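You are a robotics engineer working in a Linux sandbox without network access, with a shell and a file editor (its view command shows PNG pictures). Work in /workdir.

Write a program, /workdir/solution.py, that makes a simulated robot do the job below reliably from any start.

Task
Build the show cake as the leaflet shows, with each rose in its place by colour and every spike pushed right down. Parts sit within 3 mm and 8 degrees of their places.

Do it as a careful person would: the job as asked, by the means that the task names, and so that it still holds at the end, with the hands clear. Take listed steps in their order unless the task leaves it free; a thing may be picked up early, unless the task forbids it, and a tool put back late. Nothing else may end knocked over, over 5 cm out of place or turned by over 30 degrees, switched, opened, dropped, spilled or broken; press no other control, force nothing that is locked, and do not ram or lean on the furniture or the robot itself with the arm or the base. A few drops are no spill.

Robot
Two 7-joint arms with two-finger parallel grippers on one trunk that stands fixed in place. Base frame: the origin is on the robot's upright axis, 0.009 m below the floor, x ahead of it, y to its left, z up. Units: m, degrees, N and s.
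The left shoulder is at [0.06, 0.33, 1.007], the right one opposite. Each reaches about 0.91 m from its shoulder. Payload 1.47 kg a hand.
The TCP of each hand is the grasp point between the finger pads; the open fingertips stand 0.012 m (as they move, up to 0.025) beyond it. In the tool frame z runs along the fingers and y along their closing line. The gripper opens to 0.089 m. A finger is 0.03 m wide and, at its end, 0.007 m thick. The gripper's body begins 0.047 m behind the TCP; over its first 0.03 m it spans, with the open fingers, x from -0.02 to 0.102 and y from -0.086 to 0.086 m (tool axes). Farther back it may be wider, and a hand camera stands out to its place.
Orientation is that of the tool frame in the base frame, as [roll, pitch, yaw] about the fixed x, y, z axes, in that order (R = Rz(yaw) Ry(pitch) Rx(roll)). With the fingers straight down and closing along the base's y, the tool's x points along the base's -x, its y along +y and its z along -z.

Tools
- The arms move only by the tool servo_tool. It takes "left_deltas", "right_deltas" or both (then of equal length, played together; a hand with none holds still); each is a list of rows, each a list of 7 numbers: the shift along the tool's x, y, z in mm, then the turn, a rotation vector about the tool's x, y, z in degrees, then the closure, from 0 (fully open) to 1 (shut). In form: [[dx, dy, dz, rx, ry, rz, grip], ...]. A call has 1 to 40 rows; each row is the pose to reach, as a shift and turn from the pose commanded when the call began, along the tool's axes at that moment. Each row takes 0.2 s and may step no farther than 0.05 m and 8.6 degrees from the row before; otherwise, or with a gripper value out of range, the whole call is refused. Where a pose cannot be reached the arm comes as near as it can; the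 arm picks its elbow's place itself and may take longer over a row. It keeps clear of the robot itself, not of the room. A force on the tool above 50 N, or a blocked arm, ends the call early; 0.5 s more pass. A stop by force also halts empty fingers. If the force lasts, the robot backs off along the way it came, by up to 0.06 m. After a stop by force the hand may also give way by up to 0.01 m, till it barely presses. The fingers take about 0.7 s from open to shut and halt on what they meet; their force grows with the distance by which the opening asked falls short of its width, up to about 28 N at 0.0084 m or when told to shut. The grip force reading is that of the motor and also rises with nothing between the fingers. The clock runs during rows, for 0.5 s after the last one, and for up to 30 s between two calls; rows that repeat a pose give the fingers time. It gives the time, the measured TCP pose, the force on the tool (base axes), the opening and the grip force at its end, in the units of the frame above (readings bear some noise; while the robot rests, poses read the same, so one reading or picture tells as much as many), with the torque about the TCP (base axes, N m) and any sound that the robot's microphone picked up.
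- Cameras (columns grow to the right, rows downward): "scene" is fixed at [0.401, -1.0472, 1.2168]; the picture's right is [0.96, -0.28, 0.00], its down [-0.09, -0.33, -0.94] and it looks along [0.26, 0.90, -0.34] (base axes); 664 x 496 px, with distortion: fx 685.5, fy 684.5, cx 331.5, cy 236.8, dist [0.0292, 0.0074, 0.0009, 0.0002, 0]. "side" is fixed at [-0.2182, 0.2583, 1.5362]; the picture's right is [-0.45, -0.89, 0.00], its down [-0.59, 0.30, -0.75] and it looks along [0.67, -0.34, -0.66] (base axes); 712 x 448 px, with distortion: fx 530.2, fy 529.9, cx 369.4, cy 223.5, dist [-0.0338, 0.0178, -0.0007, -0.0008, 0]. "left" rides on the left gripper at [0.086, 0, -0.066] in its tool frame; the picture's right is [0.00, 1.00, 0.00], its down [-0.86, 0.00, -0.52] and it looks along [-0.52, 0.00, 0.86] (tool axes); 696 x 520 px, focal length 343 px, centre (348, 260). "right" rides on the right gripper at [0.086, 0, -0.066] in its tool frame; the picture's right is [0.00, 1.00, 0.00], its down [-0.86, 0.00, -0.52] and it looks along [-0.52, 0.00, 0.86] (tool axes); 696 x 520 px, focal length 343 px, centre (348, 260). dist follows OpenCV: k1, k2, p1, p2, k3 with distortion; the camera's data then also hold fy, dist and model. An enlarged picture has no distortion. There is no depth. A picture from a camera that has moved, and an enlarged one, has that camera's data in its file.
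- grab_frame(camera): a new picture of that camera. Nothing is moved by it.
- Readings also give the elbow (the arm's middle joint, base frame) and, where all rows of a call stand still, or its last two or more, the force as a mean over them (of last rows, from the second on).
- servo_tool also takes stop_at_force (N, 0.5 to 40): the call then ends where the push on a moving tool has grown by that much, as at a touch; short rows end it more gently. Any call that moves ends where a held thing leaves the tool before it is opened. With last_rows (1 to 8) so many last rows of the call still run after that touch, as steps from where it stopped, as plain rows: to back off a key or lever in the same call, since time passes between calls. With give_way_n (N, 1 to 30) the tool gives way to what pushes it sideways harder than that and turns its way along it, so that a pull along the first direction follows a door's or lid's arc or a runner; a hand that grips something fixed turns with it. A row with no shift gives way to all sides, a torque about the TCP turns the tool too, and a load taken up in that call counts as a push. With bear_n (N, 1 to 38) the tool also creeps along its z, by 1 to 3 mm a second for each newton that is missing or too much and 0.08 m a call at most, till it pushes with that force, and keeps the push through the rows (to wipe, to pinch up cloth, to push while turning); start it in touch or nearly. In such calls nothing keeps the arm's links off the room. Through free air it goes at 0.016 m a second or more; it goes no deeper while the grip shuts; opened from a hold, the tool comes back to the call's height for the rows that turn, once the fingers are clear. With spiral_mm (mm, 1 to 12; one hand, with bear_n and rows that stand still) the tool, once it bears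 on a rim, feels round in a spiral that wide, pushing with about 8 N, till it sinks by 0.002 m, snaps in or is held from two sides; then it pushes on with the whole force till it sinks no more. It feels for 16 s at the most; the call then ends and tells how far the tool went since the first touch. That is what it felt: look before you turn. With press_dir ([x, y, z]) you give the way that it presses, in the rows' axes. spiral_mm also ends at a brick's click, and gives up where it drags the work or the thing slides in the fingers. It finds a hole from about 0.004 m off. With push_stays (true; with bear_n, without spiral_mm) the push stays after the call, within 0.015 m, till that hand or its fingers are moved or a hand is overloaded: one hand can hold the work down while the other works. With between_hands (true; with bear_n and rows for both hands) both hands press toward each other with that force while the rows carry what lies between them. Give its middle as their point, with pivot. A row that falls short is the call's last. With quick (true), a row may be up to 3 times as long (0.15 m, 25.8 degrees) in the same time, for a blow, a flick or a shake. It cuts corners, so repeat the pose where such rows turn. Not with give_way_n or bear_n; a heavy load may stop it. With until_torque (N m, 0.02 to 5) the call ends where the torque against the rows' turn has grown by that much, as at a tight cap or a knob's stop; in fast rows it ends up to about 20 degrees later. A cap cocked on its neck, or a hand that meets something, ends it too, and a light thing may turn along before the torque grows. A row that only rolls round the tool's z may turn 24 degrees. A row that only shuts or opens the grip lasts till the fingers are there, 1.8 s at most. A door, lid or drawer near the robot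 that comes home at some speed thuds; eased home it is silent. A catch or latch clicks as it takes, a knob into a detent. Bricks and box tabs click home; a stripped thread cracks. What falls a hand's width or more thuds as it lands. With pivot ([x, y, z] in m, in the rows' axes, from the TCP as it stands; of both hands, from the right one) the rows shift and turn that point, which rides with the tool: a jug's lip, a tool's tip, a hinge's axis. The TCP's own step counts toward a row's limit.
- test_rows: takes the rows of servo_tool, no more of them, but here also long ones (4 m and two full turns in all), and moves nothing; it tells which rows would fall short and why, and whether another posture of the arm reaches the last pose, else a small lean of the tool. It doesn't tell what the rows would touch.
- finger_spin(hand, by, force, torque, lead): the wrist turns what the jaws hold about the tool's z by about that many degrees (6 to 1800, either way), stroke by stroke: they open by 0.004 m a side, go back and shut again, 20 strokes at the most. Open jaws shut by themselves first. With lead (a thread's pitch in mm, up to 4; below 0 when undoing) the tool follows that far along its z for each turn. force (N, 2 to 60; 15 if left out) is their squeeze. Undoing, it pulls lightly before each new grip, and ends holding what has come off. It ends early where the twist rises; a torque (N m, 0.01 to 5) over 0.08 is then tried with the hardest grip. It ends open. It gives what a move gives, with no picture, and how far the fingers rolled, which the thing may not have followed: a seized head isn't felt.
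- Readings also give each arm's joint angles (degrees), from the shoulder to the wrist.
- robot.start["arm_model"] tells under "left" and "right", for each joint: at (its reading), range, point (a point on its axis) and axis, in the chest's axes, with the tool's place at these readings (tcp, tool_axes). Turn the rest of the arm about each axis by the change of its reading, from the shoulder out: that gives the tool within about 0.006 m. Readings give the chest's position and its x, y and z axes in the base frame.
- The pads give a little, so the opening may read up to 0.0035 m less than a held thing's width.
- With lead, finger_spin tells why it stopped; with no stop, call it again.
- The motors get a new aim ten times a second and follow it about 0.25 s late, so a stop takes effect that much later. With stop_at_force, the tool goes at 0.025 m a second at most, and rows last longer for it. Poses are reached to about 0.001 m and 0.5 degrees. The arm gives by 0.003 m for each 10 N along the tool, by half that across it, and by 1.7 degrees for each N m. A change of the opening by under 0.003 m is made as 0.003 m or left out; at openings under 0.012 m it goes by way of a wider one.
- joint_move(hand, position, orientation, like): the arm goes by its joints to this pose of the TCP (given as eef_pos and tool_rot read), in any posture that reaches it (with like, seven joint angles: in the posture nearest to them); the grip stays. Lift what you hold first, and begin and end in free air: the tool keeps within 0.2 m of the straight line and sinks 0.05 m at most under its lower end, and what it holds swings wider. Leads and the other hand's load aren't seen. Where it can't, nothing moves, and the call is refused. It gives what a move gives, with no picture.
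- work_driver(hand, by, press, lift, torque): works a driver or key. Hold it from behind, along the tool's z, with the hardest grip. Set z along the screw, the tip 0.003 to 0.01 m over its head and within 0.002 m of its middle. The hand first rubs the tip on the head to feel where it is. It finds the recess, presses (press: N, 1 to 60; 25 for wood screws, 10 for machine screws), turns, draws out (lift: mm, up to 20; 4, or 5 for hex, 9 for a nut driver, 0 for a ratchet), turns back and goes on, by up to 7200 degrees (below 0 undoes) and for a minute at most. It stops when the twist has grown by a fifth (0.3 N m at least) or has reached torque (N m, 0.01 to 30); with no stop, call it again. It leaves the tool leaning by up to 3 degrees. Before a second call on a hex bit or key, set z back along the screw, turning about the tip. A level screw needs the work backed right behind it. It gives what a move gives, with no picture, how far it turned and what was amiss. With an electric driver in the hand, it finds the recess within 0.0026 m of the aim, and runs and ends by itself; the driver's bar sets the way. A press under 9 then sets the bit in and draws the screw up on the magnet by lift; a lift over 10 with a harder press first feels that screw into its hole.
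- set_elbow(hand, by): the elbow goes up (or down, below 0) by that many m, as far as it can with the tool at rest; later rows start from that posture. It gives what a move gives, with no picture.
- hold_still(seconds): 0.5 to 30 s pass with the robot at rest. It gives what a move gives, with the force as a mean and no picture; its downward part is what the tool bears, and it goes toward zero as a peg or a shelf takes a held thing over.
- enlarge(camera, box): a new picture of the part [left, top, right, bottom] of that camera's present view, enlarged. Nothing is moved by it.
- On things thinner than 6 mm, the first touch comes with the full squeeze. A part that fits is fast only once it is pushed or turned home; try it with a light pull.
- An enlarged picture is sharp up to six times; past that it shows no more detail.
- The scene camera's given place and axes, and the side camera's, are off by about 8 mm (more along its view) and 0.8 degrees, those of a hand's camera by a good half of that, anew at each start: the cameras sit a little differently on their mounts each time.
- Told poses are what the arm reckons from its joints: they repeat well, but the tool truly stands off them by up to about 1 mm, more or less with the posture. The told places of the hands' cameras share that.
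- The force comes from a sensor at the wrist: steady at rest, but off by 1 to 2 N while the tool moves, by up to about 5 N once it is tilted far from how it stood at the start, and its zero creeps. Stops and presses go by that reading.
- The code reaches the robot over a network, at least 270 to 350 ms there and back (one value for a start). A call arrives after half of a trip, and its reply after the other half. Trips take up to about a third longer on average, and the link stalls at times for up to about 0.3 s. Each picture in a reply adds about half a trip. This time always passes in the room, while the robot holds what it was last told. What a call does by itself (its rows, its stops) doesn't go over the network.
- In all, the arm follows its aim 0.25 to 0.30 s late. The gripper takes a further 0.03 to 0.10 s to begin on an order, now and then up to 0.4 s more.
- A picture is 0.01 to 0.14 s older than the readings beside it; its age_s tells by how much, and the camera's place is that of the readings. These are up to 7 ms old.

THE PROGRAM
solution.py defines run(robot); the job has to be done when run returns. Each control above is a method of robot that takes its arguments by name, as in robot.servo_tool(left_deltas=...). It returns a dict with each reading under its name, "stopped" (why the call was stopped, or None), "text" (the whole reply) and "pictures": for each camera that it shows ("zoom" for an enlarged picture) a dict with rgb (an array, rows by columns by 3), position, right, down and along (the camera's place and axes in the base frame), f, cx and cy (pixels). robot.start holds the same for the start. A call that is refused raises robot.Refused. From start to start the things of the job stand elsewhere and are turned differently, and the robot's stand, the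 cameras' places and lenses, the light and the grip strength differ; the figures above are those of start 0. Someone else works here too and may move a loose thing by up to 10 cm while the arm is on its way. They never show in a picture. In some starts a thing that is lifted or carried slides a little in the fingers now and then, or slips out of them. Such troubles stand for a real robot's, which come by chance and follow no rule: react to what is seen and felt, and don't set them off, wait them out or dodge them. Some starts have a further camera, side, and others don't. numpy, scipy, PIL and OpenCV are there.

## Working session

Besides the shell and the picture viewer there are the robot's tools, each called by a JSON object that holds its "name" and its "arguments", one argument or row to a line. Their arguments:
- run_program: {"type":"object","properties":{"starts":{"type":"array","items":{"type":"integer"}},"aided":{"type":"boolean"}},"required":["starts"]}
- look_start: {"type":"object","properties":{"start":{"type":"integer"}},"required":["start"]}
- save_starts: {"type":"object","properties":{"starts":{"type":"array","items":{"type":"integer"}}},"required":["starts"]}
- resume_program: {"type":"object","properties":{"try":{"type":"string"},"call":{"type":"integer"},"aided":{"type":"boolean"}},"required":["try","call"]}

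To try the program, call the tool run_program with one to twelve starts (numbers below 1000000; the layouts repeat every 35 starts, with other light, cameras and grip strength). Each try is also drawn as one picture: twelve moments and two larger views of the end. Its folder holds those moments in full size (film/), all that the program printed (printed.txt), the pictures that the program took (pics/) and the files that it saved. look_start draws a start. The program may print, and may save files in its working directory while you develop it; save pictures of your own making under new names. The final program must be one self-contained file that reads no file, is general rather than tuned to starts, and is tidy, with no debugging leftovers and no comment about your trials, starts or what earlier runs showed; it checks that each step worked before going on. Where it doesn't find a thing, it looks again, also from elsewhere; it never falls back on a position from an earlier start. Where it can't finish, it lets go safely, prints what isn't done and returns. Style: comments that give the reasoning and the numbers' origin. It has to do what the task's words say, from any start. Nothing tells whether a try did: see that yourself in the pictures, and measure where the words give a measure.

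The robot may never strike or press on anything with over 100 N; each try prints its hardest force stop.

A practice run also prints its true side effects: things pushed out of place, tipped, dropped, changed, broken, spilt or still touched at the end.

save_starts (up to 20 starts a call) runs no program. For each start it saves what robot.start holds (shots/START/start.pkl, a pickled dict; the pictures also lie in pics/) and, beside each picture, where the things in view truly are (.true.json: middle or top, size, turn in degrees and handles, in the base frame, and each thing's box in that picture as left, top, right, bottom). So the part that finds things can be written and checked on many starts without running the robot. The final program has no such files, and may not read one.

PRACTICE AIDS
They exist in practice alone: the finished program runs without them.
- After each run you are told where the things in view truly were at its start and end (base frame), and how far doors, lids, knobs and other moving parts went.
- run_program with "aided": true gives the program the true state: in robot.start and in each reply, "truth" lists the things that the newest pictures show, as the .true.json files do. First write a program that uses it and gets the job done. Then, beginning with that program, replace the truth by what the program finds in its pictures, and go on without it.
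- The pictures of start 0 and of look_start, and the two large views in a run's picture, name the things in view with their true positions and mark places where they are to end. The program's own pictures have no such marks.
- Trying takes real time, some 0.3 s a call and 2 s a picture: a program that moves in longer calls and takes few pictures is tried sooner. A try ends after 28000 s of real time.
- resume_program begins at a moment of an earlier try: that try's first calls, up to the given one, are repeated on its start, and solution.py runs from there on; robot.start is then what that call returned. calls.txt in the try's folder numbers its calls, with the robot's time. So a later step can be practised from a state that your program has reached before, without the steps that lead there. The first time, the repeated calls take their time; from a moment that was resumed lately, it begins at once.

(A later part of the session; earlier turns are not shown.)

```bash
cd /workdir && cat src/d_view.py src/e_arm.py
```

```text
# ---------------------------------------------------------------- pictures

class View:
    """A picture of a hand camera. It follows later corrections of that camera."""

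    def __init__(self, picture, arm, lens):
        self.arm, self.lens = arm, lens
        self.rgb, self.f = np.asarray(picture['rgb']), float(picture['f'])
        self.extent = np.array(self.rgb.shape[1::-1])
        self.centre = np.array([picture['cx'], picture['cy']]) - 0.5  # to array indices
        self.told = camera_pose(picture)
        self.shift = np.zeros(3)
        self.hands = [arm.hand(), arm.other.hand()]

    @property
    def pose(self):
        return shifted(self.told @ self.arm.mount_error, self.shift)

    @property
    def eye(self):
        return self.pose[:3, 3]

    def project(self, points):
        pose = self.pose
        p = (np.asarray(points) - pose[:3, 3]) @ pose[:3, :3]
        return self.f * p[..., :2] / np.maximum(p[..., 2:], MM) + self.centre

    def rays(self, pixels):
        xy = (np.asarray(pixels, float) - self.centre) / self.f
        return unit(xy @ self.pose[:3, :2].T + self.pose[:3, 2])

    def at_height(self, pixels, z):
        rays = self.rays(pixels)
        return self.eye + rays * (z - self.eye[2]) / np.minimum(rays[..., 2:], -1e-3)

    def pixels_per_metre(self, point):
        pose = self.pose
        return self.f / max((point - pose[:3, 3]) @ pose[:3, 2], 0.03)

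    def shows(self, points, border=3):
        uv = self.project(points)
        return np.all((uv > border) & (uv < self.extent - 1 - border), -1)

    def mask(self, things):
        """Which pixels the things cover."""
        mask = np.zeros(self.rgb.shape[:2], np.uint8)
        for thing in things:
            for piece in thing.shape.pieces:
                corners = thing.at(piece.corners)
                corners = corners[(corners - self.eye) @ self.pose[:3, 2] > 5 * MM]
                if len(corners):
                    cv2.fillConvexPoly(mask, cv2.convexHull(self.project(corners).astype(np.int32)), 1)
        return cv2.dilate(mask, np.ones((7, 7), np.uint8)) > 0


def camera_pose(picture):
    axes = np.array([picture['right'], picture['down'], picture['along']]).T
    return frame(picture['position'], Rotation.from_matrix(axes).as_matrix())


def sample(image, pixels, border=cv2.BORDER_REPLICATE):
    """An image's values between its pixels."""
    uv = np.asarray(pixels, np.float32).reshape(-1, 2)
    rows = np.resize(uv, (len(uv) // 512 + 1, 512, 2))  # OpenCV takes no very long rows
    values = cv2.remap(np.asarray(image, np.float32), rows, None, cv2.INTER_LINEAR, borderMode=border)
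    return values.reshape(-1, *image.shape[2:])[:len(uv)].reshape(np.shape(pixels)[:-1] + image.shape[2:])


# How much a pixel is of each colour: the least of some measures of its shares of red,
# green and blue and of its brightness, all taken against the icing's to undo the
# camera's cast. Each measure is about 0 for the backgrounds and 2 for the colour itself.
COLOURS = {
    'rosy': lambda r, g, b, bright: [(0.315 - g) / 0.03, (r - 0.38) / 0.04, 0 * r + 2.5],
    'gold': lambda r, g, b, bright: [(0.28 - b) / 0.04, (g - 0.27) / 0.015],
    'orange': lambda r, g, b, bright: [(r - 0.47) / 0.04, (0.37 - g) / 0.03, (g - 0.22) / 0.03],
    'green': lambda r, g, b, bright: [(g - 0.35) / 0.04, (g - r + 0.09) / 0.07],
    'icing': lambda r, g, b, bright: [(b - r + 0.1) / 0.04, 0 * r + 2],
    'white': lambda r, g, b, bright: [(0.065 - np.hypot(r - 0.375, b - 0.285)) / 0.022,
                                      (bright - 0.2) / 0.12],
    'rim': lambda r, g, b, bright: [-np.log(2 * b * bright + 0.02) / 0.3, 0 * r + 6],
    'dark': lambda r, g, b, bright: [np.log(0.6 / bright) / 0.22, (r - g - 0.04) / 0.035],
}


def shares(rgb, icing):
    """The shares of red, green and blue, and the brightness. The 2 tames dark grain."""
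    even = (np.asarray(rgb, np.float32) + 2) / icing
    return *np.moveaxis(even / even.sum(-1, keepdims=True), -1, 0), even.mean(-1)


@functools.lru_cache(32)
def sharp_shade(view, colour):
    rgb = cv2.GaussianBlur(view.rgb.astype(np.float32), (0, 0), 0.7)
    measures = COLOURS[colour](*shares(rgb, view.arm.icing[view.lens]))
    return np.maximum(np.min(measures, 0), 0).astype(np.float32)


@functools.lru_cache(96)
def shade(view, colour, half_octaves):
    """The picture in one of those colours, blurred by that many half octaves over a pixel."""
    sharp, blur = sharp_shade(view, colour), 2 ** (half_octaves / 2)
    if blur < 5:
        return cv2.GaussianBlur(sharp, (0, 0), blur)
    for _ in range(3):  # three box filters are as good as a Gaussian one, and quicker
        sharp = cv2.blur(sharp, (2 * int(blur) + 1,) * 2)
    return sharp


def hidden(points, eye, things, margin=MM):
    covered = np.zeros(len(points), bool)
    for thing in things:
        for _, lines, exits in thing.crossed(points, eye, margin):
            covered[lines] |= (exits > 2.5 * MM + 2 * margin) & (exits < norm(eye - points[lines]))
    return covered


def piece_outline(view, corners, scale):
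    """Points at even steps round a convex piece, their outward normals, and the step in mm."""
    uv = view.project(corners)
    loop = cv2.convexHull(uv.astype(np.float32), returnPoints=False)[:, 0]
    loop = np.r_[loop, loop[0]]
    sides = np.diff(uv[loop], axis=0)
    way = np.r_[0, np.cumsum(norm(sides) + 1e-9)] / scale / MM
    count = int(np.clip(way[-1] / 2, 16, 40))
    stops = np.interp((np.arange(count) + 0.5) * way[-1] / count, way, np.arange(len(way)))
    i, t = stops.astype(int), stops[:, None] % 1
    return (corners[loop[i]] * (1 - t) + corners[loop[i + 1]] * t, unit(sides[i, ::-1] * [1, -1]),
            np.full(count, min(way[-1] / count, 4)))


class Outline:
    """Those stretches of some things' outlines that a picture should show."""

    def __init__(self, view, things, others, roughest=1.0):
        self.view, self.scale = view, view.pixels_per_metre(things[0].middle)
        pieces = [(thing, piece) for thing in things for piece in thing.shape.pieces
                  if piece.colour and piece.rough <= roughest]
        loops = [piece_outline(view, thing.at(piece.corners), self.scale) for thing, piece in pieces]
        points, normals, lengths = map(np.concatenate, zip(*loops))
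        counts = [len(loop[0]) for loop in loops]
        colours = np.repeat([piece.colour for _, piece in pieces], counts)
        roughs = np.repeat([piece.rough for _, piece in pieces], counts)
        beside = points + 0.8 * MM * normals @ view.pose[:3, :2].T
        seen = view.shows(points) & ~hidden(points, view.eye, [*others, *view.hands])
        for thing in things:
            for piece, lines, exits in thing.crossed(beside, view.eye):
                # No edge shows against a piece of the same colour, nor behind any piece.
                seen[lines] &= exits < np.where(colours[lines] == str(piece.colour), -9, 2.5 * MM)
        self.points, self.length = points[seen], lengths[seen].sum()
        self.groups = []
        for colour, rough in sorted(set(zip(colours[seen], roughs[seen]))):
            own = seen & (colours == colour) & (roughs == rough)
            self.groups.append((colour, rough, points[own], normals[own], lengths[own]))

    def support(self, moves, blur):
        """For each rigid move, along how many mm of the outline the picture has the right edge."""
        total = np.zeros(len(moves))
        to_camera = np.float32(inverse(self.view.pose) @ moves)[:, :3].transpose(1, 0, 2).copy()
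        for colour, rough, points, normals, lengths in self.groups:
            reach = max(max(blur, rough) * self.scale, 1.4)
            image = shade(self.view, colour, round(2 * np.log2(0.7 * reach)))
            x, y, z = to_camera @ np.float32(np.r_[points.T, np.ones((1, len(points)))])
            u, v = x / z * self.view.f, y / z * self.view.f
            inside, outside = (cv2.remap(image, u + du, v + dv, cv2.INTER_LINEAR, borderMode=cv2.BORDER_REPLICATE)
                               for du, dv in np.float32([(self.view.centre + k * normals).T for k in (-reach, reach)]))
            total += np.tanh(inside - outside) @ np.float32(lengths)
        return total


STILL = np.eye(4)[None]


def agreement(things, views, others, blur=MM, roughest=1.0):
    """Which share of the things' visible outlines the pictures bear out, and of how many mm."""
    outlines = [Outline(view, things, others, roughest) for view in views]
    length = sum(outline.length for outline in outlines)
    return sum(outline.support(STILL, blur)[0] for outline in outlines) / (length + 3), length


def worth(thing, views, others):
    """To choose among fits. Where the pictures leave it open, a part is taken to stand."""
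    share, length = agreement([thing], views, others)
    return (share - 0.3 + 0.03 * (thing.tilt < 12)) * length


def best_move(things, views, others, about, doubt, blur, roughest=1.0):
    """The rigid move that lays the things' outlines on the pictures' edges.

    doubt tells how far they may be off: three shifts and three turns (degrees) in the
    frame about. Random tries gather round their best, in ever sharper pictures.
    """
    doubt, back = np.r_[doubt[:3], np.radians(doubt[3:])] + 1e-9, inverse(about)
    finest = max(1.4 / max(view.pixels_per_metre(about[:3, 3]) for view in views), 0.3 * MM)
    dice, x = np.random.default_rng(0), np.zeros(6)
    for blur in np.geomspace(max(blur, finest), finest, 2 + int(np.log2(max(blur / finest, 1)))):
        move = about @ twist(x) @ back
        moved = [thing.posed(move @ thing.pose) for thing in things]
        outlines = [Outline(view, moved, others, roughest) for view in views]
        points = apply(back, np.concatenate([outline.points for outline in outlines]))
        if len(points) < 5:
            break
        squares = np.mean(points ** 2, 0)
        spread = np.diag(np.minimum(1.3 * blur / np.r_[1, 1, 1, np.sqrt(squares.sum() - squares)], doubt))
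        for _ in range(5):
            tries = x + dice.normal(size=(160, len(spread))) @ spread
            moves = about @ twist(tries) @ back @ inverse(move)
            scores = sum(o.support(moves, blur) for o in outlines) - 0.5 * norm(tries / doubt) ** 2
            best = tries[np.argsort(-scores)[:20]]
            x, spread = best.mean(0), (best - x) / np.sqrt(len(best))
    return about @ twist(x) @ back


def refined(thing, views, others, blur, shift=10 * MM, lean=8):
    """The thing at the nearby pose that fits the pictures best."""
    kind, loose = thing.shape, bool(thing.shape.rests)
    doubt = [shift, shift, shift * loose, lean * loose, lean * loose, 15 * bool(kind.period)]
    about = thing.pose @ frame(thing.size * kind.core.middle * UP)
    return thing.posed(best_move([thing], views, others, about, doubt, blur) @ thing.pose)


def spots(kind, views, known, low, high):
    """Places in a box where several pictures show a spot of the kind's colour, likeliest first."""
    pitch = 1.3 * kind.blur
    cells = grid(*[np.arange(a, b + 1e-6, k * pitch) for a, b, k in zip(low, high, (1, 1, 2))])
    votes = np.zeros((len(cells), 2))
    for view in views:
        scale = view.f / max(view.eye[2] - low[2], 0.1)
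        image = shade(view, kind.core.colour, round(2 * np.log2(0.4 * kind.blur * scale)))
        image = cv2.morphologyEx(image, cv2.MORPH_TOPHAT, np.ones((int(1.2 * kind.spot * scale) | 1,) * 2))
        image = cv2.GaussianBlur(np.tanh(image), (0, 0), kind.spot * scale / 10)
        free = ~view.mask([*known, *view.hands])
        votes += sample(np.dstack([image * free, free]), view.project(cells), cv2.BORDER_CONSTANT)
    votes = votes[:, 0] / (votes[:, 1] + 1)  # a single picture can give a half at the most
    cells, votes = cells[votes > 0.3], votes[votes > 0.3]
    while len(cells):
        best = cells[np.argmax(votes)]
        yield best
        apart = norm((cells - best) * [1, 1, 0.4]) > max(0.6 * kind.spot, 0.02)
        cells, votes = cells[apart], votes[apart]


def searched(kind, size, place, views, others, table, tilts):
    """The thing of that kind that fits best with its core near place, tilted by one of tilts."""
    core, step = kind.core, max(np.degrees(2 * kind.blur / kind.radius), 12)
    reach = np.minimum(core.half, 6 * kind.blur) * [1, 1, bool(kind.rests)] + kind.blur
    shifts = grid(*[np.arange(-(r // kind.blur), r // kind.blur + 1) for r in reach - 1e-6]) * kind.blur
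    others = [thing for thing in others if thing(place[None])[0] < 0.15]
    bests = []
    for tilt in tilts:
        trials = []
        count = int(360 * np.sin(np.radians(tilt)) / step) + 1
        lies_flat = tilt in kind.rests[1:] or not kind.period
        spins = [0] if lies_flat else np.arange(0, kind.period, 45 if tilt else step)
        for azimuth, spin in itertools.product(np.arange(count) * 360 / count, spins):
            pose = frame(place) @ turn('z', azimuth) @ turn('x', tilt) @ turn('z', spin)
            thing = Thing(kind, pose @ frame(-size * core.middle * UP), size)
            if not kind.rests:
                thing.pose[2, 3] = table
            moves = frame(size * shifts @ pose[:3, :3].T)
            moves[:, 2, 3] = np.maximum(moves[:, 2, 3], table - thing.foot)
            outlines = [Outline(view, [thing], others) for view in views]
            scores = sum(o.support(moves, kind.blur) - 0.3 * o.length for o in outlines)
            trials.append((scores.max(), thing.posed(moves[np.argmax(scores)] @ thing.pose)))
        bests.append(max(trials, key=lambda trial: trial[0]))
    bests.sort(key=lambda trial: -trial[0])
    return max((refined(thing, views, others, kind.blur) for _, thing in bests[:3]),
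               key=lambda thing: worth(thing, views, others))


# --------------------------------------------------------------------- arm

class Arm:
    """One arm with its gripper and camera."""

    def __init__(self, robot, side, readings, obstacles):
        self.robot, self.side = robot, side
        self.readings = readings  # the newest of each reading, shared by both arms
        self.obstacles = obstacles
        self.chain = Chain(robot.start, side)
        self.other = None
        self.held = None  # the thing in the fingers, posed in the tool frame
        self.held_width = 0.0
        self.closure = 0.0
        self.mount = inverse(self.chain.tool) @ camera_pose(robot.start['pictures'][side])
        self.mount_error = np.eye(4)
        self.icing = {}  # its colour in wide and in enlarged pictures

    def read(self, name):
        return np.array(self.readings[f'{self.side}_{name}'])

    @property
    def pose(self):
        axes = Rotation.from_euler('xyz', self.read('tool_rot'), degrees=True).as_matrix()
        return frame(self.read('eef_pos'), axes)

    @property
    def joints(self):
        return np.radians(self.read('joint angles'))

    @property
    def opening(self):
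        return float(self.read('grip_width'))

    @property
    def camera(self):
        """The camera's pose in the tool frame."""
        return self.mount @ self.mount_error

    @property
    def carried(self):
        return self.held.posed(self.pose @ self.held.pose)

    def hand(self):
        return Thing(hand_shape(round(self.opening / MM)), self.pose)

    def call(self, name, **arguments):
        try:
            reply = getattr(self.robot, name)(**arguments)
        except self.robot.Refused as refusal:
            raise Setback(f'{name} was refused: {refusal}')
        self.readings.update(reply)
        trace_call(self, name, arguments, reply)
        for arm in (self, self.other):
            if arm.held and arm.opening < arm.held_width / 2:
                name, arm.held = arm.held.shape.name, None
                raise Surprise(f'the {name} has left the {arm.side} hand')
        return reply

    # Short, straight moves.

    def rows(self, rows, **options):
        deltas = [[float(x) for x in row] + [float(self.closure)] for row in rows]
        return self.call('servo_tool', **{f'{self.side}_deltas': deltas}, **options)

    def slide_to(self, goal, step=15 * MM, **options):
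        """Straight to a pose, with that much way in each row."""
        change = inverse(self.pose) @ goal
        row = np.r_[change[:3, 3] / MM, Rotation.from_matrix(change[:3, :3]).as_rotvec(degrees=True)]
        count = int(np.clip(np.ceil(max(norm(change[:3, 3]) / step, norm(row[3:]) / 5)), 1, 40))
        return self.rows([row * (i + 1) / count for i in range(count)], **options)

    def slide(self, by, step=15 * MM, **options):
        return self.slide_to(shifted(self.pose, by), step, **options)

    def set_opening(self, opening, rows=1):
        """Open or shut the fingers; more rows make that slower."""
        closures = np.linspace(self.closure, np.clip(1 - opening / FULL_OPENING, 0, 1), rows + 1)[1:]
        self.closure = closures[-1]
        deltas = [[0] * 6 + [float(c)] for c in (*closures, self.closure)]
        return self.call('servo_tool', **{f'{self.side}_deltas': deltas})

    def force(self):
        """The force on the tool, as a mean at rest."""
        self.call('hold_still', seconds=0.5)
        return self.read('ft_force')

    # Long moves, by the joints.

    def limb_balls(self, q):
        """Forearm and wrist at n postures."""
        points = self.chain.forward(q)[1]
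        t = np.linspace(0, 1, 7)[:, None]
        return points[:, 3:4] * (1 - t) + points[:, 5:6] * t, np.full(7, 0.065)

    def column(self):
        return rod(self.chain.shoulder - 0.4 * UP, self.chain.shoulder, 0.075)

    def as_obstacles(self):
        """This arm as it stands, for the other one to keep clear of."""
        points = self.chain.forward(self.joints)[1][0]
        rods = [((0, 0, -0.25), (0, 0, -0.1), 0.07), ((0, 0, -0.1), (0.09, 0, -0.073), 0.022)]
        return ([self.hand(), self.column(), rod(points[0], points[3], 0.08), rod(points[3], points[5], 0.08)]
                + [rod(apply(self.pose, a), apply(self.pose, b), radius) for a, b, radius in rods]
                + ([self.carried] if self.held else []))

    def gaps(self, q):
        """How near hand, load and forearm come to anything at n postures."""
        balls = hand_balls(self.opening)
        if self.held:
            balls = np.r_[balls, self.held.balls()]
        obstacles = [*self.obstacles(), *self.other.as_obstacles(), self.column()]
        return np.minimum(clearance(obstacles, *placed(self.chain.forward(q)[0], balls)),
                          clearance(obstacles, *self.limb_balls(q)))

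    def raised(self, q, height):
        """A posture like q with the TCP at that height, drawn in as far as the reach needs."""
        pose = self.chain.forward(q)[0][0]
        if pose[2, 3] > height - 5 * MM:
            return [q]
        inward = unit((self.chain.shoulder - pose[:3, 3]) * [1, 1, 0])
        poses = [shifted(pose, (height - pose[2, 3]) * UP + k * inward)
                 for k in (0, 0.02, 0.05, 0.09, -0.05, 0.15, 0.22)]
        found, arrived = self.chain.solve(poses, q)
        return list(found[arrived][:1])

    def route(self, goal):
        """Postures that lead to goal, as low as is safe: what slips then falls least."""
        start = self.joints
        ends = self.chain.forward([start, goal])[0][:, :3, 3]
        end_gaps = self.gaps([start, goal])

        def safe(a, b):
            q = np.linspace(a, b, int(np.abs(b - a) @ [50, 50, 30, 40, 25, 25, 10]) + 3)
            away = norm(self.chain.forward(q)[0][:, None, :3, 3] - ends)
            # 20 mm of air on the way; less only near an end that is itself closer.
            wanted = np.minimum(0.02, (end_gaps - 2 * MM + 0.1 * away).min(1))
            return np.all(self.gaps(q) >= wanted)

        def tucked(q):
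            return np.r_[q[0], np.radians([-15, 0, 100, 0, 85]), q[6]]

        heights = np.arange(ends[:, 2].min(), max(1.25, ends[:, 2].max() + 0.01), 0.03)
        for by_the_top, height in itertools.product((False, True), heights):
            out, down = self.raised(start, height), self.raised(goal, height)
            middle = [tucked(start), tucked(goal)] if by_the_top else []
            path = [start, *out, *middle, *down, goal]
            legs = [(a, b) for a, b in zip(path, path[1:]) if np.abs(a - b).max() > 1e-6]
            if all(safe(a, b) for a, b in legs):
                return [b for _, b in legs]
        return None

    def swing_to(self, q):
        pose = self.chain.forward(q)[0][0]
        angles = Rotation.from_matrix(pose[:3, :3]).as_euler('xyz', degrees=True)
        reply = self.call('joint_move', hand=self.side, position=pose[:3, 3].tolist(),
                          orientation=angles.tolist(), like=np.degrees(q).tolist())
        if reply['stopped']:
            raise Surprise(f'the {self.side} arm was stopped: {reply["stopped"]}')

    def choose(self, poses, costs, gap=0.025):
        """The postures for those of the poses that are in reach and clear, best first."""
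        q, arrived = self.chain.solve(poses)
        costs = costs + self.chain.strain(q) + 0.1 * np.abs(q - self.joints).max(1)
        order = [i for i in np.argsort(costs) if arrived[i]]
        return (q[i] for i in order if self.gaps(q[i])[0] > gap)

    def travel_to_any(self, postures):
        """Go to the first of the postures that has a clear way to it, and tell which."""
        for i, q in enumerate(itertools.islice(postures, 8)):
            route = self.route(q)
            if route is not None:
                for stop in route:
                    self.swing_to(stop)
                return i
        raise Setback(f'the {self.side} arm finds no clear way')

    def park(self):
        """High up, and swung out to its own side."""
        outward = np.sign(self.chain.shoulder[1])
        goal = np.radians([self.chain.mirror * outward * 30, -15, 0, 105, 0, 80, 0])
        goal[6] = np.clip(self.joints[6], -2.5, 2.5)
        if np.abs(goal - self.joints).max() > 0.1:
            self.travel_to_any([goal])

    # Looking.

    def aim(self, target, rays, costs, distances):
        """Put the camera on the cheapest of the rays from target that it can get to."""
        # The target goes 13 degrees above the picture's middle, clear of the fingers.
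        rolls = turn('z', np.arange(0, 360, 45)) @ turn('x', -13) @ inverse(self.camera)
        poses = np.concatenate([along(target + ray * distance, -ray) @ rolls
                                for ray in rays for distance in distances])
        costs = np.repeat(np.add.outer(costs, 2 * np.array(distances)), len(rolls))
        self.travel_to_any(self.choose(poses, costs + (angle(poses[:, :3, 2], -UP) / 110) ** 2))

    def picture(self):
        return View(self.call('grab_frame', camera=self.side)['pictures'][self.side], self, 'wide')

    def outlook(self):
        """The camera as it stands now, to tell what a picture would show."""
        view = View(self.robot.start['pictures'][self.side], self, 'wide')
        view.told = self.pose @ self.mount
        return view

    def close_up(self, target, radius):
        """An enlarged picture of the ball round target."""
        wide = self.outlook()
        # Past six times an enlargement shows no more detail.
        half = wide.extent * np.clip(radius * wide.pixels_per_metre(target) / wide.extent[1], 1 / 12, 0.49)
        middle = np.clip(wide.project(target), half, wide.extent - half)
        area = [int(round(x)) for x in (*(middle - half), *(middle + half))]
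        return View(self.call('enlarge', camera=self.side, box=area)['pictures']['zoom'], self, 'zoom')
```

```bash
cd /workdir && cat src/f_holes.py src/g_table.py src/h_plan.py
```

```text
# ------------------------------------ calibration on the large tier's holes

def dark_spots(view, height):
    """Places at that height where a small dark spot lies on pale icing."""
    rgb = cv2.GaussianBlur(view.rgb, (0, 0), 0.8)
    scale = view.f / max(view.eye[2] - height, 0.05)
    size = int(22 * MM * scale) | 1  # about twice the widest rim
    ground = cv2.morphologyEx(rgb, cv2.MORPH_CLOSE, np.ones((size, size), np.uint8)).astype(float)
    pale = (ground[..., 2] > 0.72 * ground[..., 0]) & (ground[..., 2] > 60)
    dark = (rgb[..., 2] < 0.78 * ground[..., 2]) & pale
    _, _, stats, middles = cv2.connectedComponentsWithStats(dark.astype(np.uint8))
    width, tall, area = stats[1:, 2:].T
    keep = (area > (2.2 * MM * scale) ** 2) & (np.maximum(width, tall) < size) & (area > 0.45 * width * tall)
    largest = np.argsort(-area[keep])[:120]
    return view.at_height(middles[1:][keep][largest], height)


def match_pattern(spots, pattern, sizes, tolerance=3 * MM):
    """Lay a pattern of holes over spots: (how many it meets, middle, yaw, size)."""
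    seen, model = spots[:, 0] + 1j * spots[:, 1], pattern[:, 0] + 1j * pattern[:, 1]
    best = (0, None, 0, 1)
    for a, b in itertools.combinations(model, 2):
        factors = (seen[None] - seen[:, None]) / (b - a)
        first, second = np.nonzero((abs(factors) > sizes[0]) & (abs(factors) < sizes[1]))
        if not len(first):
            continue
        factors = factors[first, second]
        middles = seen[first] - factors * a
        misses = abs((middles[:, None] + factors[:, None] * model)[:, :, None] - seen).min(2)
        scores = np.clip(1 - (misses / tolerance) ** 4, 0, 1).sum(1)
        i = np.argmax(scores)
        if scores[i] > best[0]:
            best = (scores[i], np.array([middles[i].real, middles[i].imag, spots[0, 2]]),
                    np.degrees(np.angle(factors[i])), abs(factors[i]))
    return best


def rim_middle(view, place, radius, reach=5 * MM):
    """The pixel of the middle of a hole's gold rim near place, or None.

    The icing is redrawn as if seen from straight above, so that the rim is a circle.
    Gold and hole are both dark in blue light, so the rim's outer edge is the border.
    """
    pitch = radius / 30
    steps = np.arange(-(1.5 * radius + reach), 1.5 * radius + reach, pitch)
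    cells = place + np.stack([*np.meshgrid(steps, steps), np.zeros((len(steps),) * 2)], -1)
    blue = cv2.GaussianBlur(sample(view.rgb[..., 2], view.project(cells)), (0, 0), 1.0)
    usable = view.shows(cells, 0)
    if usable.mean() < 0.3:
        return None
    dark = (blue < 0.7 * np.percentile(blue[usable], 60)) | ~usable
    for outline in cv2.findContours(dark.astype(np.uint8), cv2.RETR_EXTERNAL, cv2.CHAIN_APPROX_NONE)[0]:
        hull = cv2.convexHull(outline)
        moments = cv2.moments(hull)
        size = np.sqrt(moments['m00'] / np.pi)
        if not 0.75 < size / 30 < 1.3 or cv2.minEnclosingCircle(hull)[1] > 1.2 * size:
            continue
        middle = np.array([moments['m10'], moments['m01']]) / moments['m00'] * pitch + steps[0]
        if norm(middle) < reach:
            return view.project(place + np.r_[middle, 0])
    return None


def spot_large_tier(view, height):
    """The large tier, roughly, if the picture shows at least seven of its nine holes."""
    spots = dark_spots(view, height)
    if len(spots) < 7:
        return None
    count, middle, yaw, size = match_pattern(spots, np.r_[ROSE_HOLES, PILLAR_HOLES], (0.8, 1.2))
    if count < 6.5:
        return None
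    return Thing(LARGE_TIER, level(np.r_[middle - size * LARGE_TOP * UP, yaw]), size)


def sight_holes(arm, tier):
    """Look at the large tier's holes from all round: (view, hole, pixel) for each one seen.

    Rolls tell the camera's place across the tool, leans its place along it, and
    near against far views tell the tier's size.
    """
    stations = [(0, 25, -140, 0.42), (70, 35, -110, 0.27), (0, 8, -70, 0.22), (-60, 35, -40, 0.28),
                (0, 25, 0, 0.42), (0, 40, 0, 0.22), (70, 35, 50, 0.28), (0, 10, 90, 0.22),
                (-50, 33, 130, 0.3)]
    top = tier.at(LARGE_TOP * UP)
    home = heading(arm.chain.shoulder - top)
    sightings = []
    for azimuth, tilt, roll, distance in stations:
        poses, costs = [], []
        for nearer, extra in itertools.product(range(6), (0, -25, 25)):
            ray = unit(direction(home + azimuth, tilt) + 0.15 * nearer * direction(home))
            eye = along(top + ray * distance, ray) @ turn('z', home + 90 + roll + extra)
            poses.append(eye @ turn('x', 172) @ inverse(arm.camera))
            costs.append(0.7 * nearer + abs(extra) / 50)
        try:
            arm.travel_to_any(arm.choose(poses, np.array(costs)))
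        except Setback:
            continue
        view = arm.close_up(top, 0.14)
        found = spot_large_tier(view, top[2])
        if not found:
            continue
        if not sightings:
            bare = found.at(ring(0.035, range(0, 360, 10), LARGE_TOP))
            for picture in (view, arm.picture()):
                arm.icing[picture.lens] = np.median(sample(picture.rgb, picture.project(bare)), 0)
        for rim in LARGE_RIMS:
            pixel = rim_middle(view, found.at(rim.middle), found.size * rim.half[0])
            if pixel is not None:
                sightings.append((view, rim.middle, pixel))
    if len(sightings) < 35:
        raise Setback(f'the {arm.side} camera does not see the large tier well enough')
    return sightings


def calibrate(arms, sightings, tier):
    """Fit both cameras' mounts to the sightings; gives the large tier at its true pose and size."""
    # The mounts are off by some 4 mm (7 along the view) and 0.3 degrees about each axis.
    usual = np.r_[4 * MM, 4 * MM, 7 * MM, np.radians([0.3] * 3)]

    def misses_mm(x):
        errors = x[5:].reshape(-1, 6)
        for arm, error in zip(arms, errors):
            arm.mount_error = twist(error)
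        places = apply(level(x), [x[4] * hole for _, hole, _ in sightings])
        misses = [(view.project(place) - pixel) / view.pixels_per_metre(place) / MM
                  for (view, _, pixel), place in zip(sightings, places)]
        return np.r_[np.ravel(misses), np.ravel(0.7 * errors / usual)]

    x = least_squares(misses_mm, np.r_[unlevel(tier.pose), tier.size, np.zeros(12)], x_scale='jac').x
    spread = np.percentile(np.abs(misses_mm(x)), 90)
    trace('calibration', x[:3] / MM, x[3:5], spread, len(sightings), *(x[5:].reshape(-1, 6) / usual))
    if spread > 1.5:  # the arms themselves are true to about 1 mm
        for arm in arms:
            arm.mount_error = np.eye(4)
        raise Setback('the pictures of the large tier disagree')
    return Thing(LARGE_TIER, level(x), x[4])


# ------------------------------------------------------------------- table

def textured_points(views):
    """Points in space that two pictures show alike."""
    sift, matcher = cv2.SIFT_create(1500), cv2.BFMatcher()
    features = []
    for view in views:
        keys, codes = sift.detectAndCompute(view.rgb[..., 1], np.uint8(~view.mask(view.hands)))
        if len(keys) > 1:
            features.append((view.eye, view.rays([key.pt for key in keys]), codes))
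    points = []
    for (eye_a, rays_a, codes_a), (eye_b, rays_b, codes_b) in itertools.combinations(features, 2):
        if norm(eye_a - eye_b) > 0.45:
            continue
        for best, second in matcher.knnMatch(codes_a, codes_b, 2):
            a, b = rays_a[best.queryIdx], rays_b[best.trainIdx]
            if best.distance < 0.8 * second.distance and angle(a, b) > 8:
                s, t = np.linalg.lstsq(np.c_[a, -b], eye_b - eye_a, rcond=None)[0]
                if min(s, t) > 0.15 and norm(eye_a + s * a - eye_b - t * b) < 4 * MM:
                    points.append(eye_a + s * a)
    return np.reshape(points, (-1, 3))


def find_leaflet(views, table):
    """The leaflet on its stand: 0.43 m wide, 0.28 m high, leaning back by 30 degrees."""
    points = textured_points(views) - table * UP
    points = points[(points[:, 2] > 0.01) & (points[:, 2] < 0.28)]
    best = (0, None, None)
    for azimuth in range(120, 240):
        local = apply(turn('z', -azimuth), points)
        feet = local[:, 0] + local[:, 2] * np.tan(np.radians(30))
        # High points count most: nothing else on the table is that tall.
        votes = np.clip(1 - ((feet - feet[:, None]) / 0.008) ** 2, 0, 1) @ local[:, 2]
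        if votes.max(initial=0) > best[0]:
            foot = feet[np.argmax(votes)]
            best = (votes.max(), turn('z', azimuth) @ frame((foot, 0, table)), local[abs(feet - foot) < 0.008, 1])
    votes, pose, across = best
    if votes < 1.5:  # some 15 points
        return None
    left, right = np.percentile(across, [3, 97]) / MM
    unseen = max(430 - (right - left), 20)
    side = [(4, 0), (-158, 280), (-220, 280), (-220, 0)]
    corners = [(x, y, z) for x, z in side for y in (left - unseen, right + unseen)]
    return Thing(Shape([Piece(None, corners)]), pose)


def rose_kind(rose, views):
    """Pink or red: pink petals have about a half of red in their colour, red ones over two thirds."""
    cells = rose.at(rose.shape.core.middle + grid(*[(-6 * MM, 0, 6 * MM)] * 3))
    red, green, _, _ = np.concatenate([shares(sample(view.rgb, view.project(cells)), view.arm.icing[view.lens])
                                       for view in views], 1)
    petals = green <= max(0.29, green.min())
    trace('   redness', np.median(red[petals]))
    return PINK_ROSE if np.median(red[petals]) < 0.585 else RED_ROSE


Place = collections.namedtuple('Place', 'name kind tier mouth')
TIER_PLACE = Place('the small tier', SMALL_TIER, LARGE_TIER, (0, 0, LARGE_TOP + 70 * MM))  # the pegs' tips

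# The leaflet's steps, in its order. Within a step the order is free.
STEPS = [
    [Place(f'rose {i + 1} ({kind.name})', kind, LARGE_TIER, tuple(ROSE_HOLES[i]))
     for i, kind in enumerate([PINK_ROSE, RED_ROSE, YELLOW_ROSE, RED_ROSE, PINK_ROSE])],
    [Place(f'pillar {i + 1}', PILLAR, LARGE_TIER, tuple(hole)) for i, hole in enumerate(PILLAR_HOLES)],
    [TIER_PLACE],
    [Place('the heart', HEART, SMALL_TIER, (0, 0, POST_TOP))],
    [Place(f'candle {i + 1}', CANDLE, SMALL_TIER, tuple(hole)) for i, hole in enumerate(CANDLE_HOLES)]]
PLACES = [place for step in STEPS for place in step]
ODD_TILTS = (15, 30, 45, 60, 75, 105, 120, 135, 155)  # of a part that leans on something


class Table:
    """What is known of the things on the table."""

    def __init__(self):
        self.cake = None  # the large tier
        self.seated = {}  # the parts on it, by place
        self.loose = []  # the other parts, and the block and the rack that hold them
        self.leaflet = None
        self.unseen = [floor_at(0.95)]  # until it has looked, a hand stays about as high as it starts
        self.phantoms = []  # what looked like a part from afar, but not from near

    @property
    def height(self):
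        return self.cake.pose[2, 3]

    def things(self, *but):
        things = [self.cake, self.leaflet, *self.seated.values(), *self.loose]
        return [thing for thing in things if thing and thing not in but]

    def obstacles(self, *but):
        return self.things(*but) + (self.unseen or [floor_at(self.height)])

    def tier(self, place):
        return self.cake if place.tier is LARGE_TIER else self.seated[TIER_PLACE]

    def mouth(self, place):
        return self.tier(place).at(place.mouth)

    def home(self, place):
        """The part of that place as it should end up."""
        pose = frame(self.mouth(place) - self.cake.size * place.kind.spike * UP, self.cake.pose[:3, :3])
        return Thing(place.kind, pose, self.cake.size)

    def follow_cake(self, views):
        """If the large tier was moved, find it again with all that is on it."""
        whole = [self.cake, *self.seated.values()]

        def after(move):
            return [thing.posed(move @ thing.pose) for thing in whole]

        def settled(move, blur):
            doubt = [2 * blur, 2 * blur, 0, 0, 0, 2]
            return best_move(after(move), views, [], move @ self.cake.pose, doubt, blur) @ move

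        middle, reach = self.cake.middle, np.array([0.2, 0.2, 0])
        views = sorted(views, key=lambda view: norm(view.project(middle) - view.centre))[:5]
        share = agreement(whole, views, [])[0]
        trace('cake', share)
        if share < 0.6:
            spot = next(spots(LARGE_TIER, views, [], middle - reach, middle + reach), middle)
            pose = settled(frame(spot - middle), 0.03) @ self.cake.pose
            moves = pose @ turn('z', np.arange(-60, 60, 2.5)) @ inverse(self.cake.pose)
            move = settled(max(moves, key=lambda m: agreement(after(m), views, [], 3 * MM)[0]), 3 * MM)
            trace('cake moved?', unlevel(move @ self.cake.pose) - unlevel(self.cake.pose), agreement(after(move), views, [])[0])
            if agreement(after(move), views, [])[0] > share + 0.1:
                for thing in whole:
                    thing.pose = move @ thing.pose

    def find(self, kind, count, views):
        """Add up to that many things of a kind to the loose ones, the plainest first."""
        # From the likely to the rare: standing on the table, lying there, on the cake, askew.
        anywhere = self.cake.pose[:3, 3] + [(-0.32, -0.68, 0.006), (0.4, 0.68, 0.09)]
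        standing, upstairs = anywhere.copy(), self.cake.pose[:3, 3] + [(-0.13, -0.13, 0.085), (0.13, 0.13, 0.3)]
        standing[:, 2] = self.height + kind.core.middle[2] + np.array([0, 0.02 * bool(kind.rests)])
        rounds = [(standing, (0,))] * 2
        if kind.rests:
            rounds += [(anywhere, kind.rests), (upstairs, kind.rests), (anywhere, ODD_TILTS), (upstairs, ODD_TILTS)]
        if kind in (RED_ROSE, YELLOW_ROSE):
            rounds[:2] = [(anywhere - [0 * UP, 0.035 * UP], kind.rests)]
        found = []
        for box, tilts in rounds:
            plain = [thing for share, thing in found if share > 0.5]
            known = plain + [thing for thing in self.things()
                             if thing.shape not in ((LARGE_TIER, SMALL_TIER) if box is upstairs else
                                                    (BLOCK, RACK) if kind.rests else ())]
            if len(found if tilts is ODD_TILTS else plain) == count:
                break
            for spot in itertools.islice(spots(kind, views, known, *box), count - len(plain) + 2):
                near = [view for view in views if view.shows(spot, 10)
                        and not hidden(spot[None], view.eye, view.hands)[0]]
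                near = sorted(near, key=lambda view: norm(view.eye - spot))[:5]
                if len(near) < 2:
                    continue
                thing = searched(kind, self.cake.size, spot, near, self.things(), self.height, tilts)
                share, length = agreement([thing], near, self.things())
                trace('   spot', kind.name, spot, thing.middle, round(thing.tilt), round(share, 2), round(length))
                if share > 0.33 and length > 100 and not any(map(thing.overlaps, self.things() + self.phantoms)):
                    if kind is RED_ROSE:
                        thing.shape = rose_kind(thing, near)
                    found.append((share, thing))
            found.sort(key=lambda pair: -pair[0])
            found = [pair for i, pair in enumerate(found)
                     if not any(pair[1].overlaps(better) for _, better in found[:i])][:count]
        trace('found', kind.name, count, *[(t.shape.name[0], t.middle, round(t.tilt), round(float(s), 2)) for s, t in found])
        self.loose += [thing for _, thing in found]

    def update(self, views):
        """Find everything that is not on the cake yet."""
        self.follow_cake(views)
        self.leaflet = find_leaflet(views, self.height) or self.leaflet
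        wanted = collections.Counter(place.kind for place in PLACES if place not in self.seated)
        wanted[RED_ROSE] += wanted[PINK_ROSE]  # these are found together and told apart later
        wanted[BLOCK] = wanted[RACK] = 1
        self.loose, self.unseen = [], []
        for kind in (SMALL_TIER, BLOCK, RACK, PILLAR, HEART, CANDLE, RED_ROSE, YELLOW_ROSE):
            if wanted[kind]:
                self.find(kind, wanted[kind], views)

    def free_spots(self, part, near):
        """A few bare spots of the table, among the things on it so that they are off its edge."""
        corners = np.concatenate([thing.at(thing.shape.corners) for thing in [self.cake, *self.loose]])
        sides = ConvexHull(corners[:, :2]).equations
        cells = self.cake.pose[:3, 3] + grid(np.arange(-0.3, 0.3, 0.01), np.arange(-0.6, 0.6, 0.01), [0.005])
        cells = cells[(cells[:, :2] @ sides[:, :2].T + sides[:, 2]).max(1) < -0.02]
        room = clearance(self.things(part), cells[:, None], part.size * part.shape.radius)
        merit = np.minimum(room, 0.05) - 0.1 * abs(norm((cells - near)[:, :2]) - 0.45)
        chosen = []
        for i in np.argsort(-merit):
            if room[i] > 0.005 and len(chosen) < 3 and all(norm(cells[i] - spot) > 0.06 for spot in chosen):
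                chosen.append(cells[i])
        return chosen


# ------------------------------------------------------------------ grasps

Grasp = collections.namedtuple('Grasp', 'cost pose width')  # pose: the tool in the part's frame
Plan = collections.namedtuple('Plan', 'cost arm grasp tool posture opening')
Goals = collections.namedtuple('Goals', 'poses spins costs')  # where a part may be let go

RELEASE = 8 * MM  # the fingers open by this much to let go
HOVER = 10 * MM  # a spike waits this far over its hole while the cameras look


def headroom(part):
    """How far the hand goes straight up and down: the spike leaves its hole, the fingers the part."""
    return max(part.size * part.shape.spike + 0.02, 0.042)


@functools.lru_cache(None)
def grasps(kind, size):
    """All ways to hold a part, the soundest first.

    The pads lie along its axis. The hand may lean about their closing line, and the
    part may sit anywhere from deep between the pads to their very corner.
    """
    part, found = Thing(kind, np.eye(4), size), []
    seats = [(0, 19, 0.0), (0, 13, 0.1), (0, 8, 0.25), (0, 4, 1.0)]  # across, from the tip (mm), cost
    seats += [(side * x, depth, cost) for side in (-1, 1)
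              for x, depth, cost in ((8, 15, 0.35), (7, 8, 0.5), (11.5, 3.5, 1.5))]
    for (rank, (height, width, spin)), (x, depth, cost), lean in itertools.product(
            enumerate(kind.grips), seats, range(-144, 145, 12)):
        width *= size * MM
        tip = fingertip(width)
        pose = (frame(size * height * MM * UP) @ turn('z', spin) @ turn('y', 180 + lean)
                @ frame((-x * MM, 0, depth * MM - tip)))
        pads = grid(np.linspace(-0.016, 0.016, 17), (width / 2 + MM) * np.array([-1, 1]),
                    tip - np.linspace(-0.002, 0.04, 22), [0])
        if clearance([part], *placed(pose, np.r_[pads, BODY_BALLS]))[0] > 0:
            found.append(Grasp(cost + 0.15 * rank + min((lean / 70) ** 2, 1.5), pose, width))
    return sorted(found, key=lambda grasp: grasp.cost)


def reach(arm, tools, opening, obstacles, rise):
    """What it costs to come straight down on each tool pose, and the postures that far above them."""
    costs, postures = np.full(len(tools), np.inf), np.zeros((len(tools), 7))
    balls, gaps = hand_balls(opening), np.ones(len(tools))
    left = np.flatnonzero(tools[:, 2, 2] < -0.05)
    for height in np.linspace(0, rise, 4):
        for obstacle in obstacles:
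            gaps[left] = np.minimum(gaps[left], clearance([obstacle], *placed(shifted(tools[left], height * UP), balls)))
            left = left[gaps[left] > 1.2 * MM]
            if not len(left):
                return costs, postures
    low, arrived = arm.chain.solve(tools[left])
    high, risen = arm.chain.solve(shifted(tools[left], rise * UP), low)
    clear = clearance(obstacles + [arm.column()], *arm.limb_balls(low)) > 0.015
    smooth = np.abs(high - low).max(1) < 0.5
    effort = (np.maximum(arm.chain.strain(low), arm.chain.strain(high))
              + np.clip(1 - gaps[left] / (6 * MM), 0, 1) ** 2 + (angle(tools[left, :3, 2], -UP) / 100) ** 2)
    costs[left], postures[left] = np.where(arrived & risen & clear & smooth, effort, np.inf), high
    return costs, postures


def spins_of(kind):
    return np.arange(0, 360, 180 if kind is HEART else 10)


def seat_goals(home, strict):
    """The part in its place. Where the fingers would meet the icing, it may drop the last of the way."""
    spins = spins_of(home.shape)
    shorts = [0] if strict or home.shape is SMALL_TIER else [0, 4 * MM, 8 * MM]
    poses = [shifted(home.pose @ turn('z', spins), short * UP) for short in shorts]
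    return Goals(np.concatenate(poses), np.tile(spins, len(shorts)), np.repeat(shorts, len(spins)) / (12 * MM))


def rest_goals(table, part, shoulder):
    """The part laid down on a bare spot, best with its top toward that shoulder."""
    poses, spins, costs = [], [], []
    tilts = [tilt for tilt in part.shape.rests if 0 < tilt < 100] or [0]
    for (rank, spot), tilt, away, spin in itertools.product(
            enumerate(table.free_spots(part, shoulder)), tilts, range(-150, 181, 30), (0, 180)):
        pose = turn('z', heading(shoulder - spot) + 90 + away) @ turn('x', tilt)
        lying = part.posed(pose @ turn('z', spin + 90 * (part.shape is not HEART)))
        shift = np.r_[(spot - lying.middle)[:2], table.height + 1.5 * MM - lying.foot]
        poses.append(shifted(lying.pose, shift))
        spins.append(spin)
        costs.append(0.5 * rank + (away / 70) ** 2 + (tilt - tilts[0]) / 40)
    return Goals(np.reshape(poses, (-1, 4, 4)), np.array(spins), np.array(costs))


def near(obstacles, points):
    """The obstacles that a hand at those points could meet, the nearest first."""
    gaps = [obstacle(np.reshape(points, (-1, 3))).min() for obstacle in obstacles]
    return [obstacles[i] for i in np.argsort(gaps) if gaps[i] < 0.33]


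def plan_transfer(arms, part, goals, obstacles):
    """The best arm and grasp to take the part from where it is to one of the goals, or None."""
    best = Plan(np.inf, *[None] * 5)
    if not len(goals.poses):
        return None
    spins, rise = spins_of(part.shape), headroom(part)
    fitting = (spins[:, None] - goals.spins) % (part.shape.period or 10) == 0
    here, there = near(obstacles, part.middle), near(obstacles, goals.poses[:, :3, 3])
    for grasp, arm in itertools.product(grasps(part.shape, part.size), arms):
        if grasp.cost + 0.3 > best.cost:
            break
        if norm(part.middle - arm.chain.shoulder) > 0.95 or (goals.poses @ grasp.pose)[:, 2, 2].min() > 0:
            continue
        tools = part.pose @ turn('z', spins) @ grasp.pose
        for play, extra in ((11 * MM, 0), (6 * MM, 0.8)):
            taking, postures = reach(arm, tools, grasp.width + play, here, rise)
            if taking.min() < np.inf:
                break
        if grasp.cost + extra + taking.min() >= best.cost:
            continue
        leaving = reach(arm, goals.poses @ grasp.pose, grasp.width + RELEASE, there, rise)[0] + goals.costs
        totals = grasp.cost + extra + taking + np.where(fitting, leaving, np.inf).min(1)
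        i = np.argmin(totals)
        if totals[i] < best.cost:
            best = Plan(totals[i], arm, grasp, tools[i], postures[i], grasp.width + play)
    return best if best.arm else None
```

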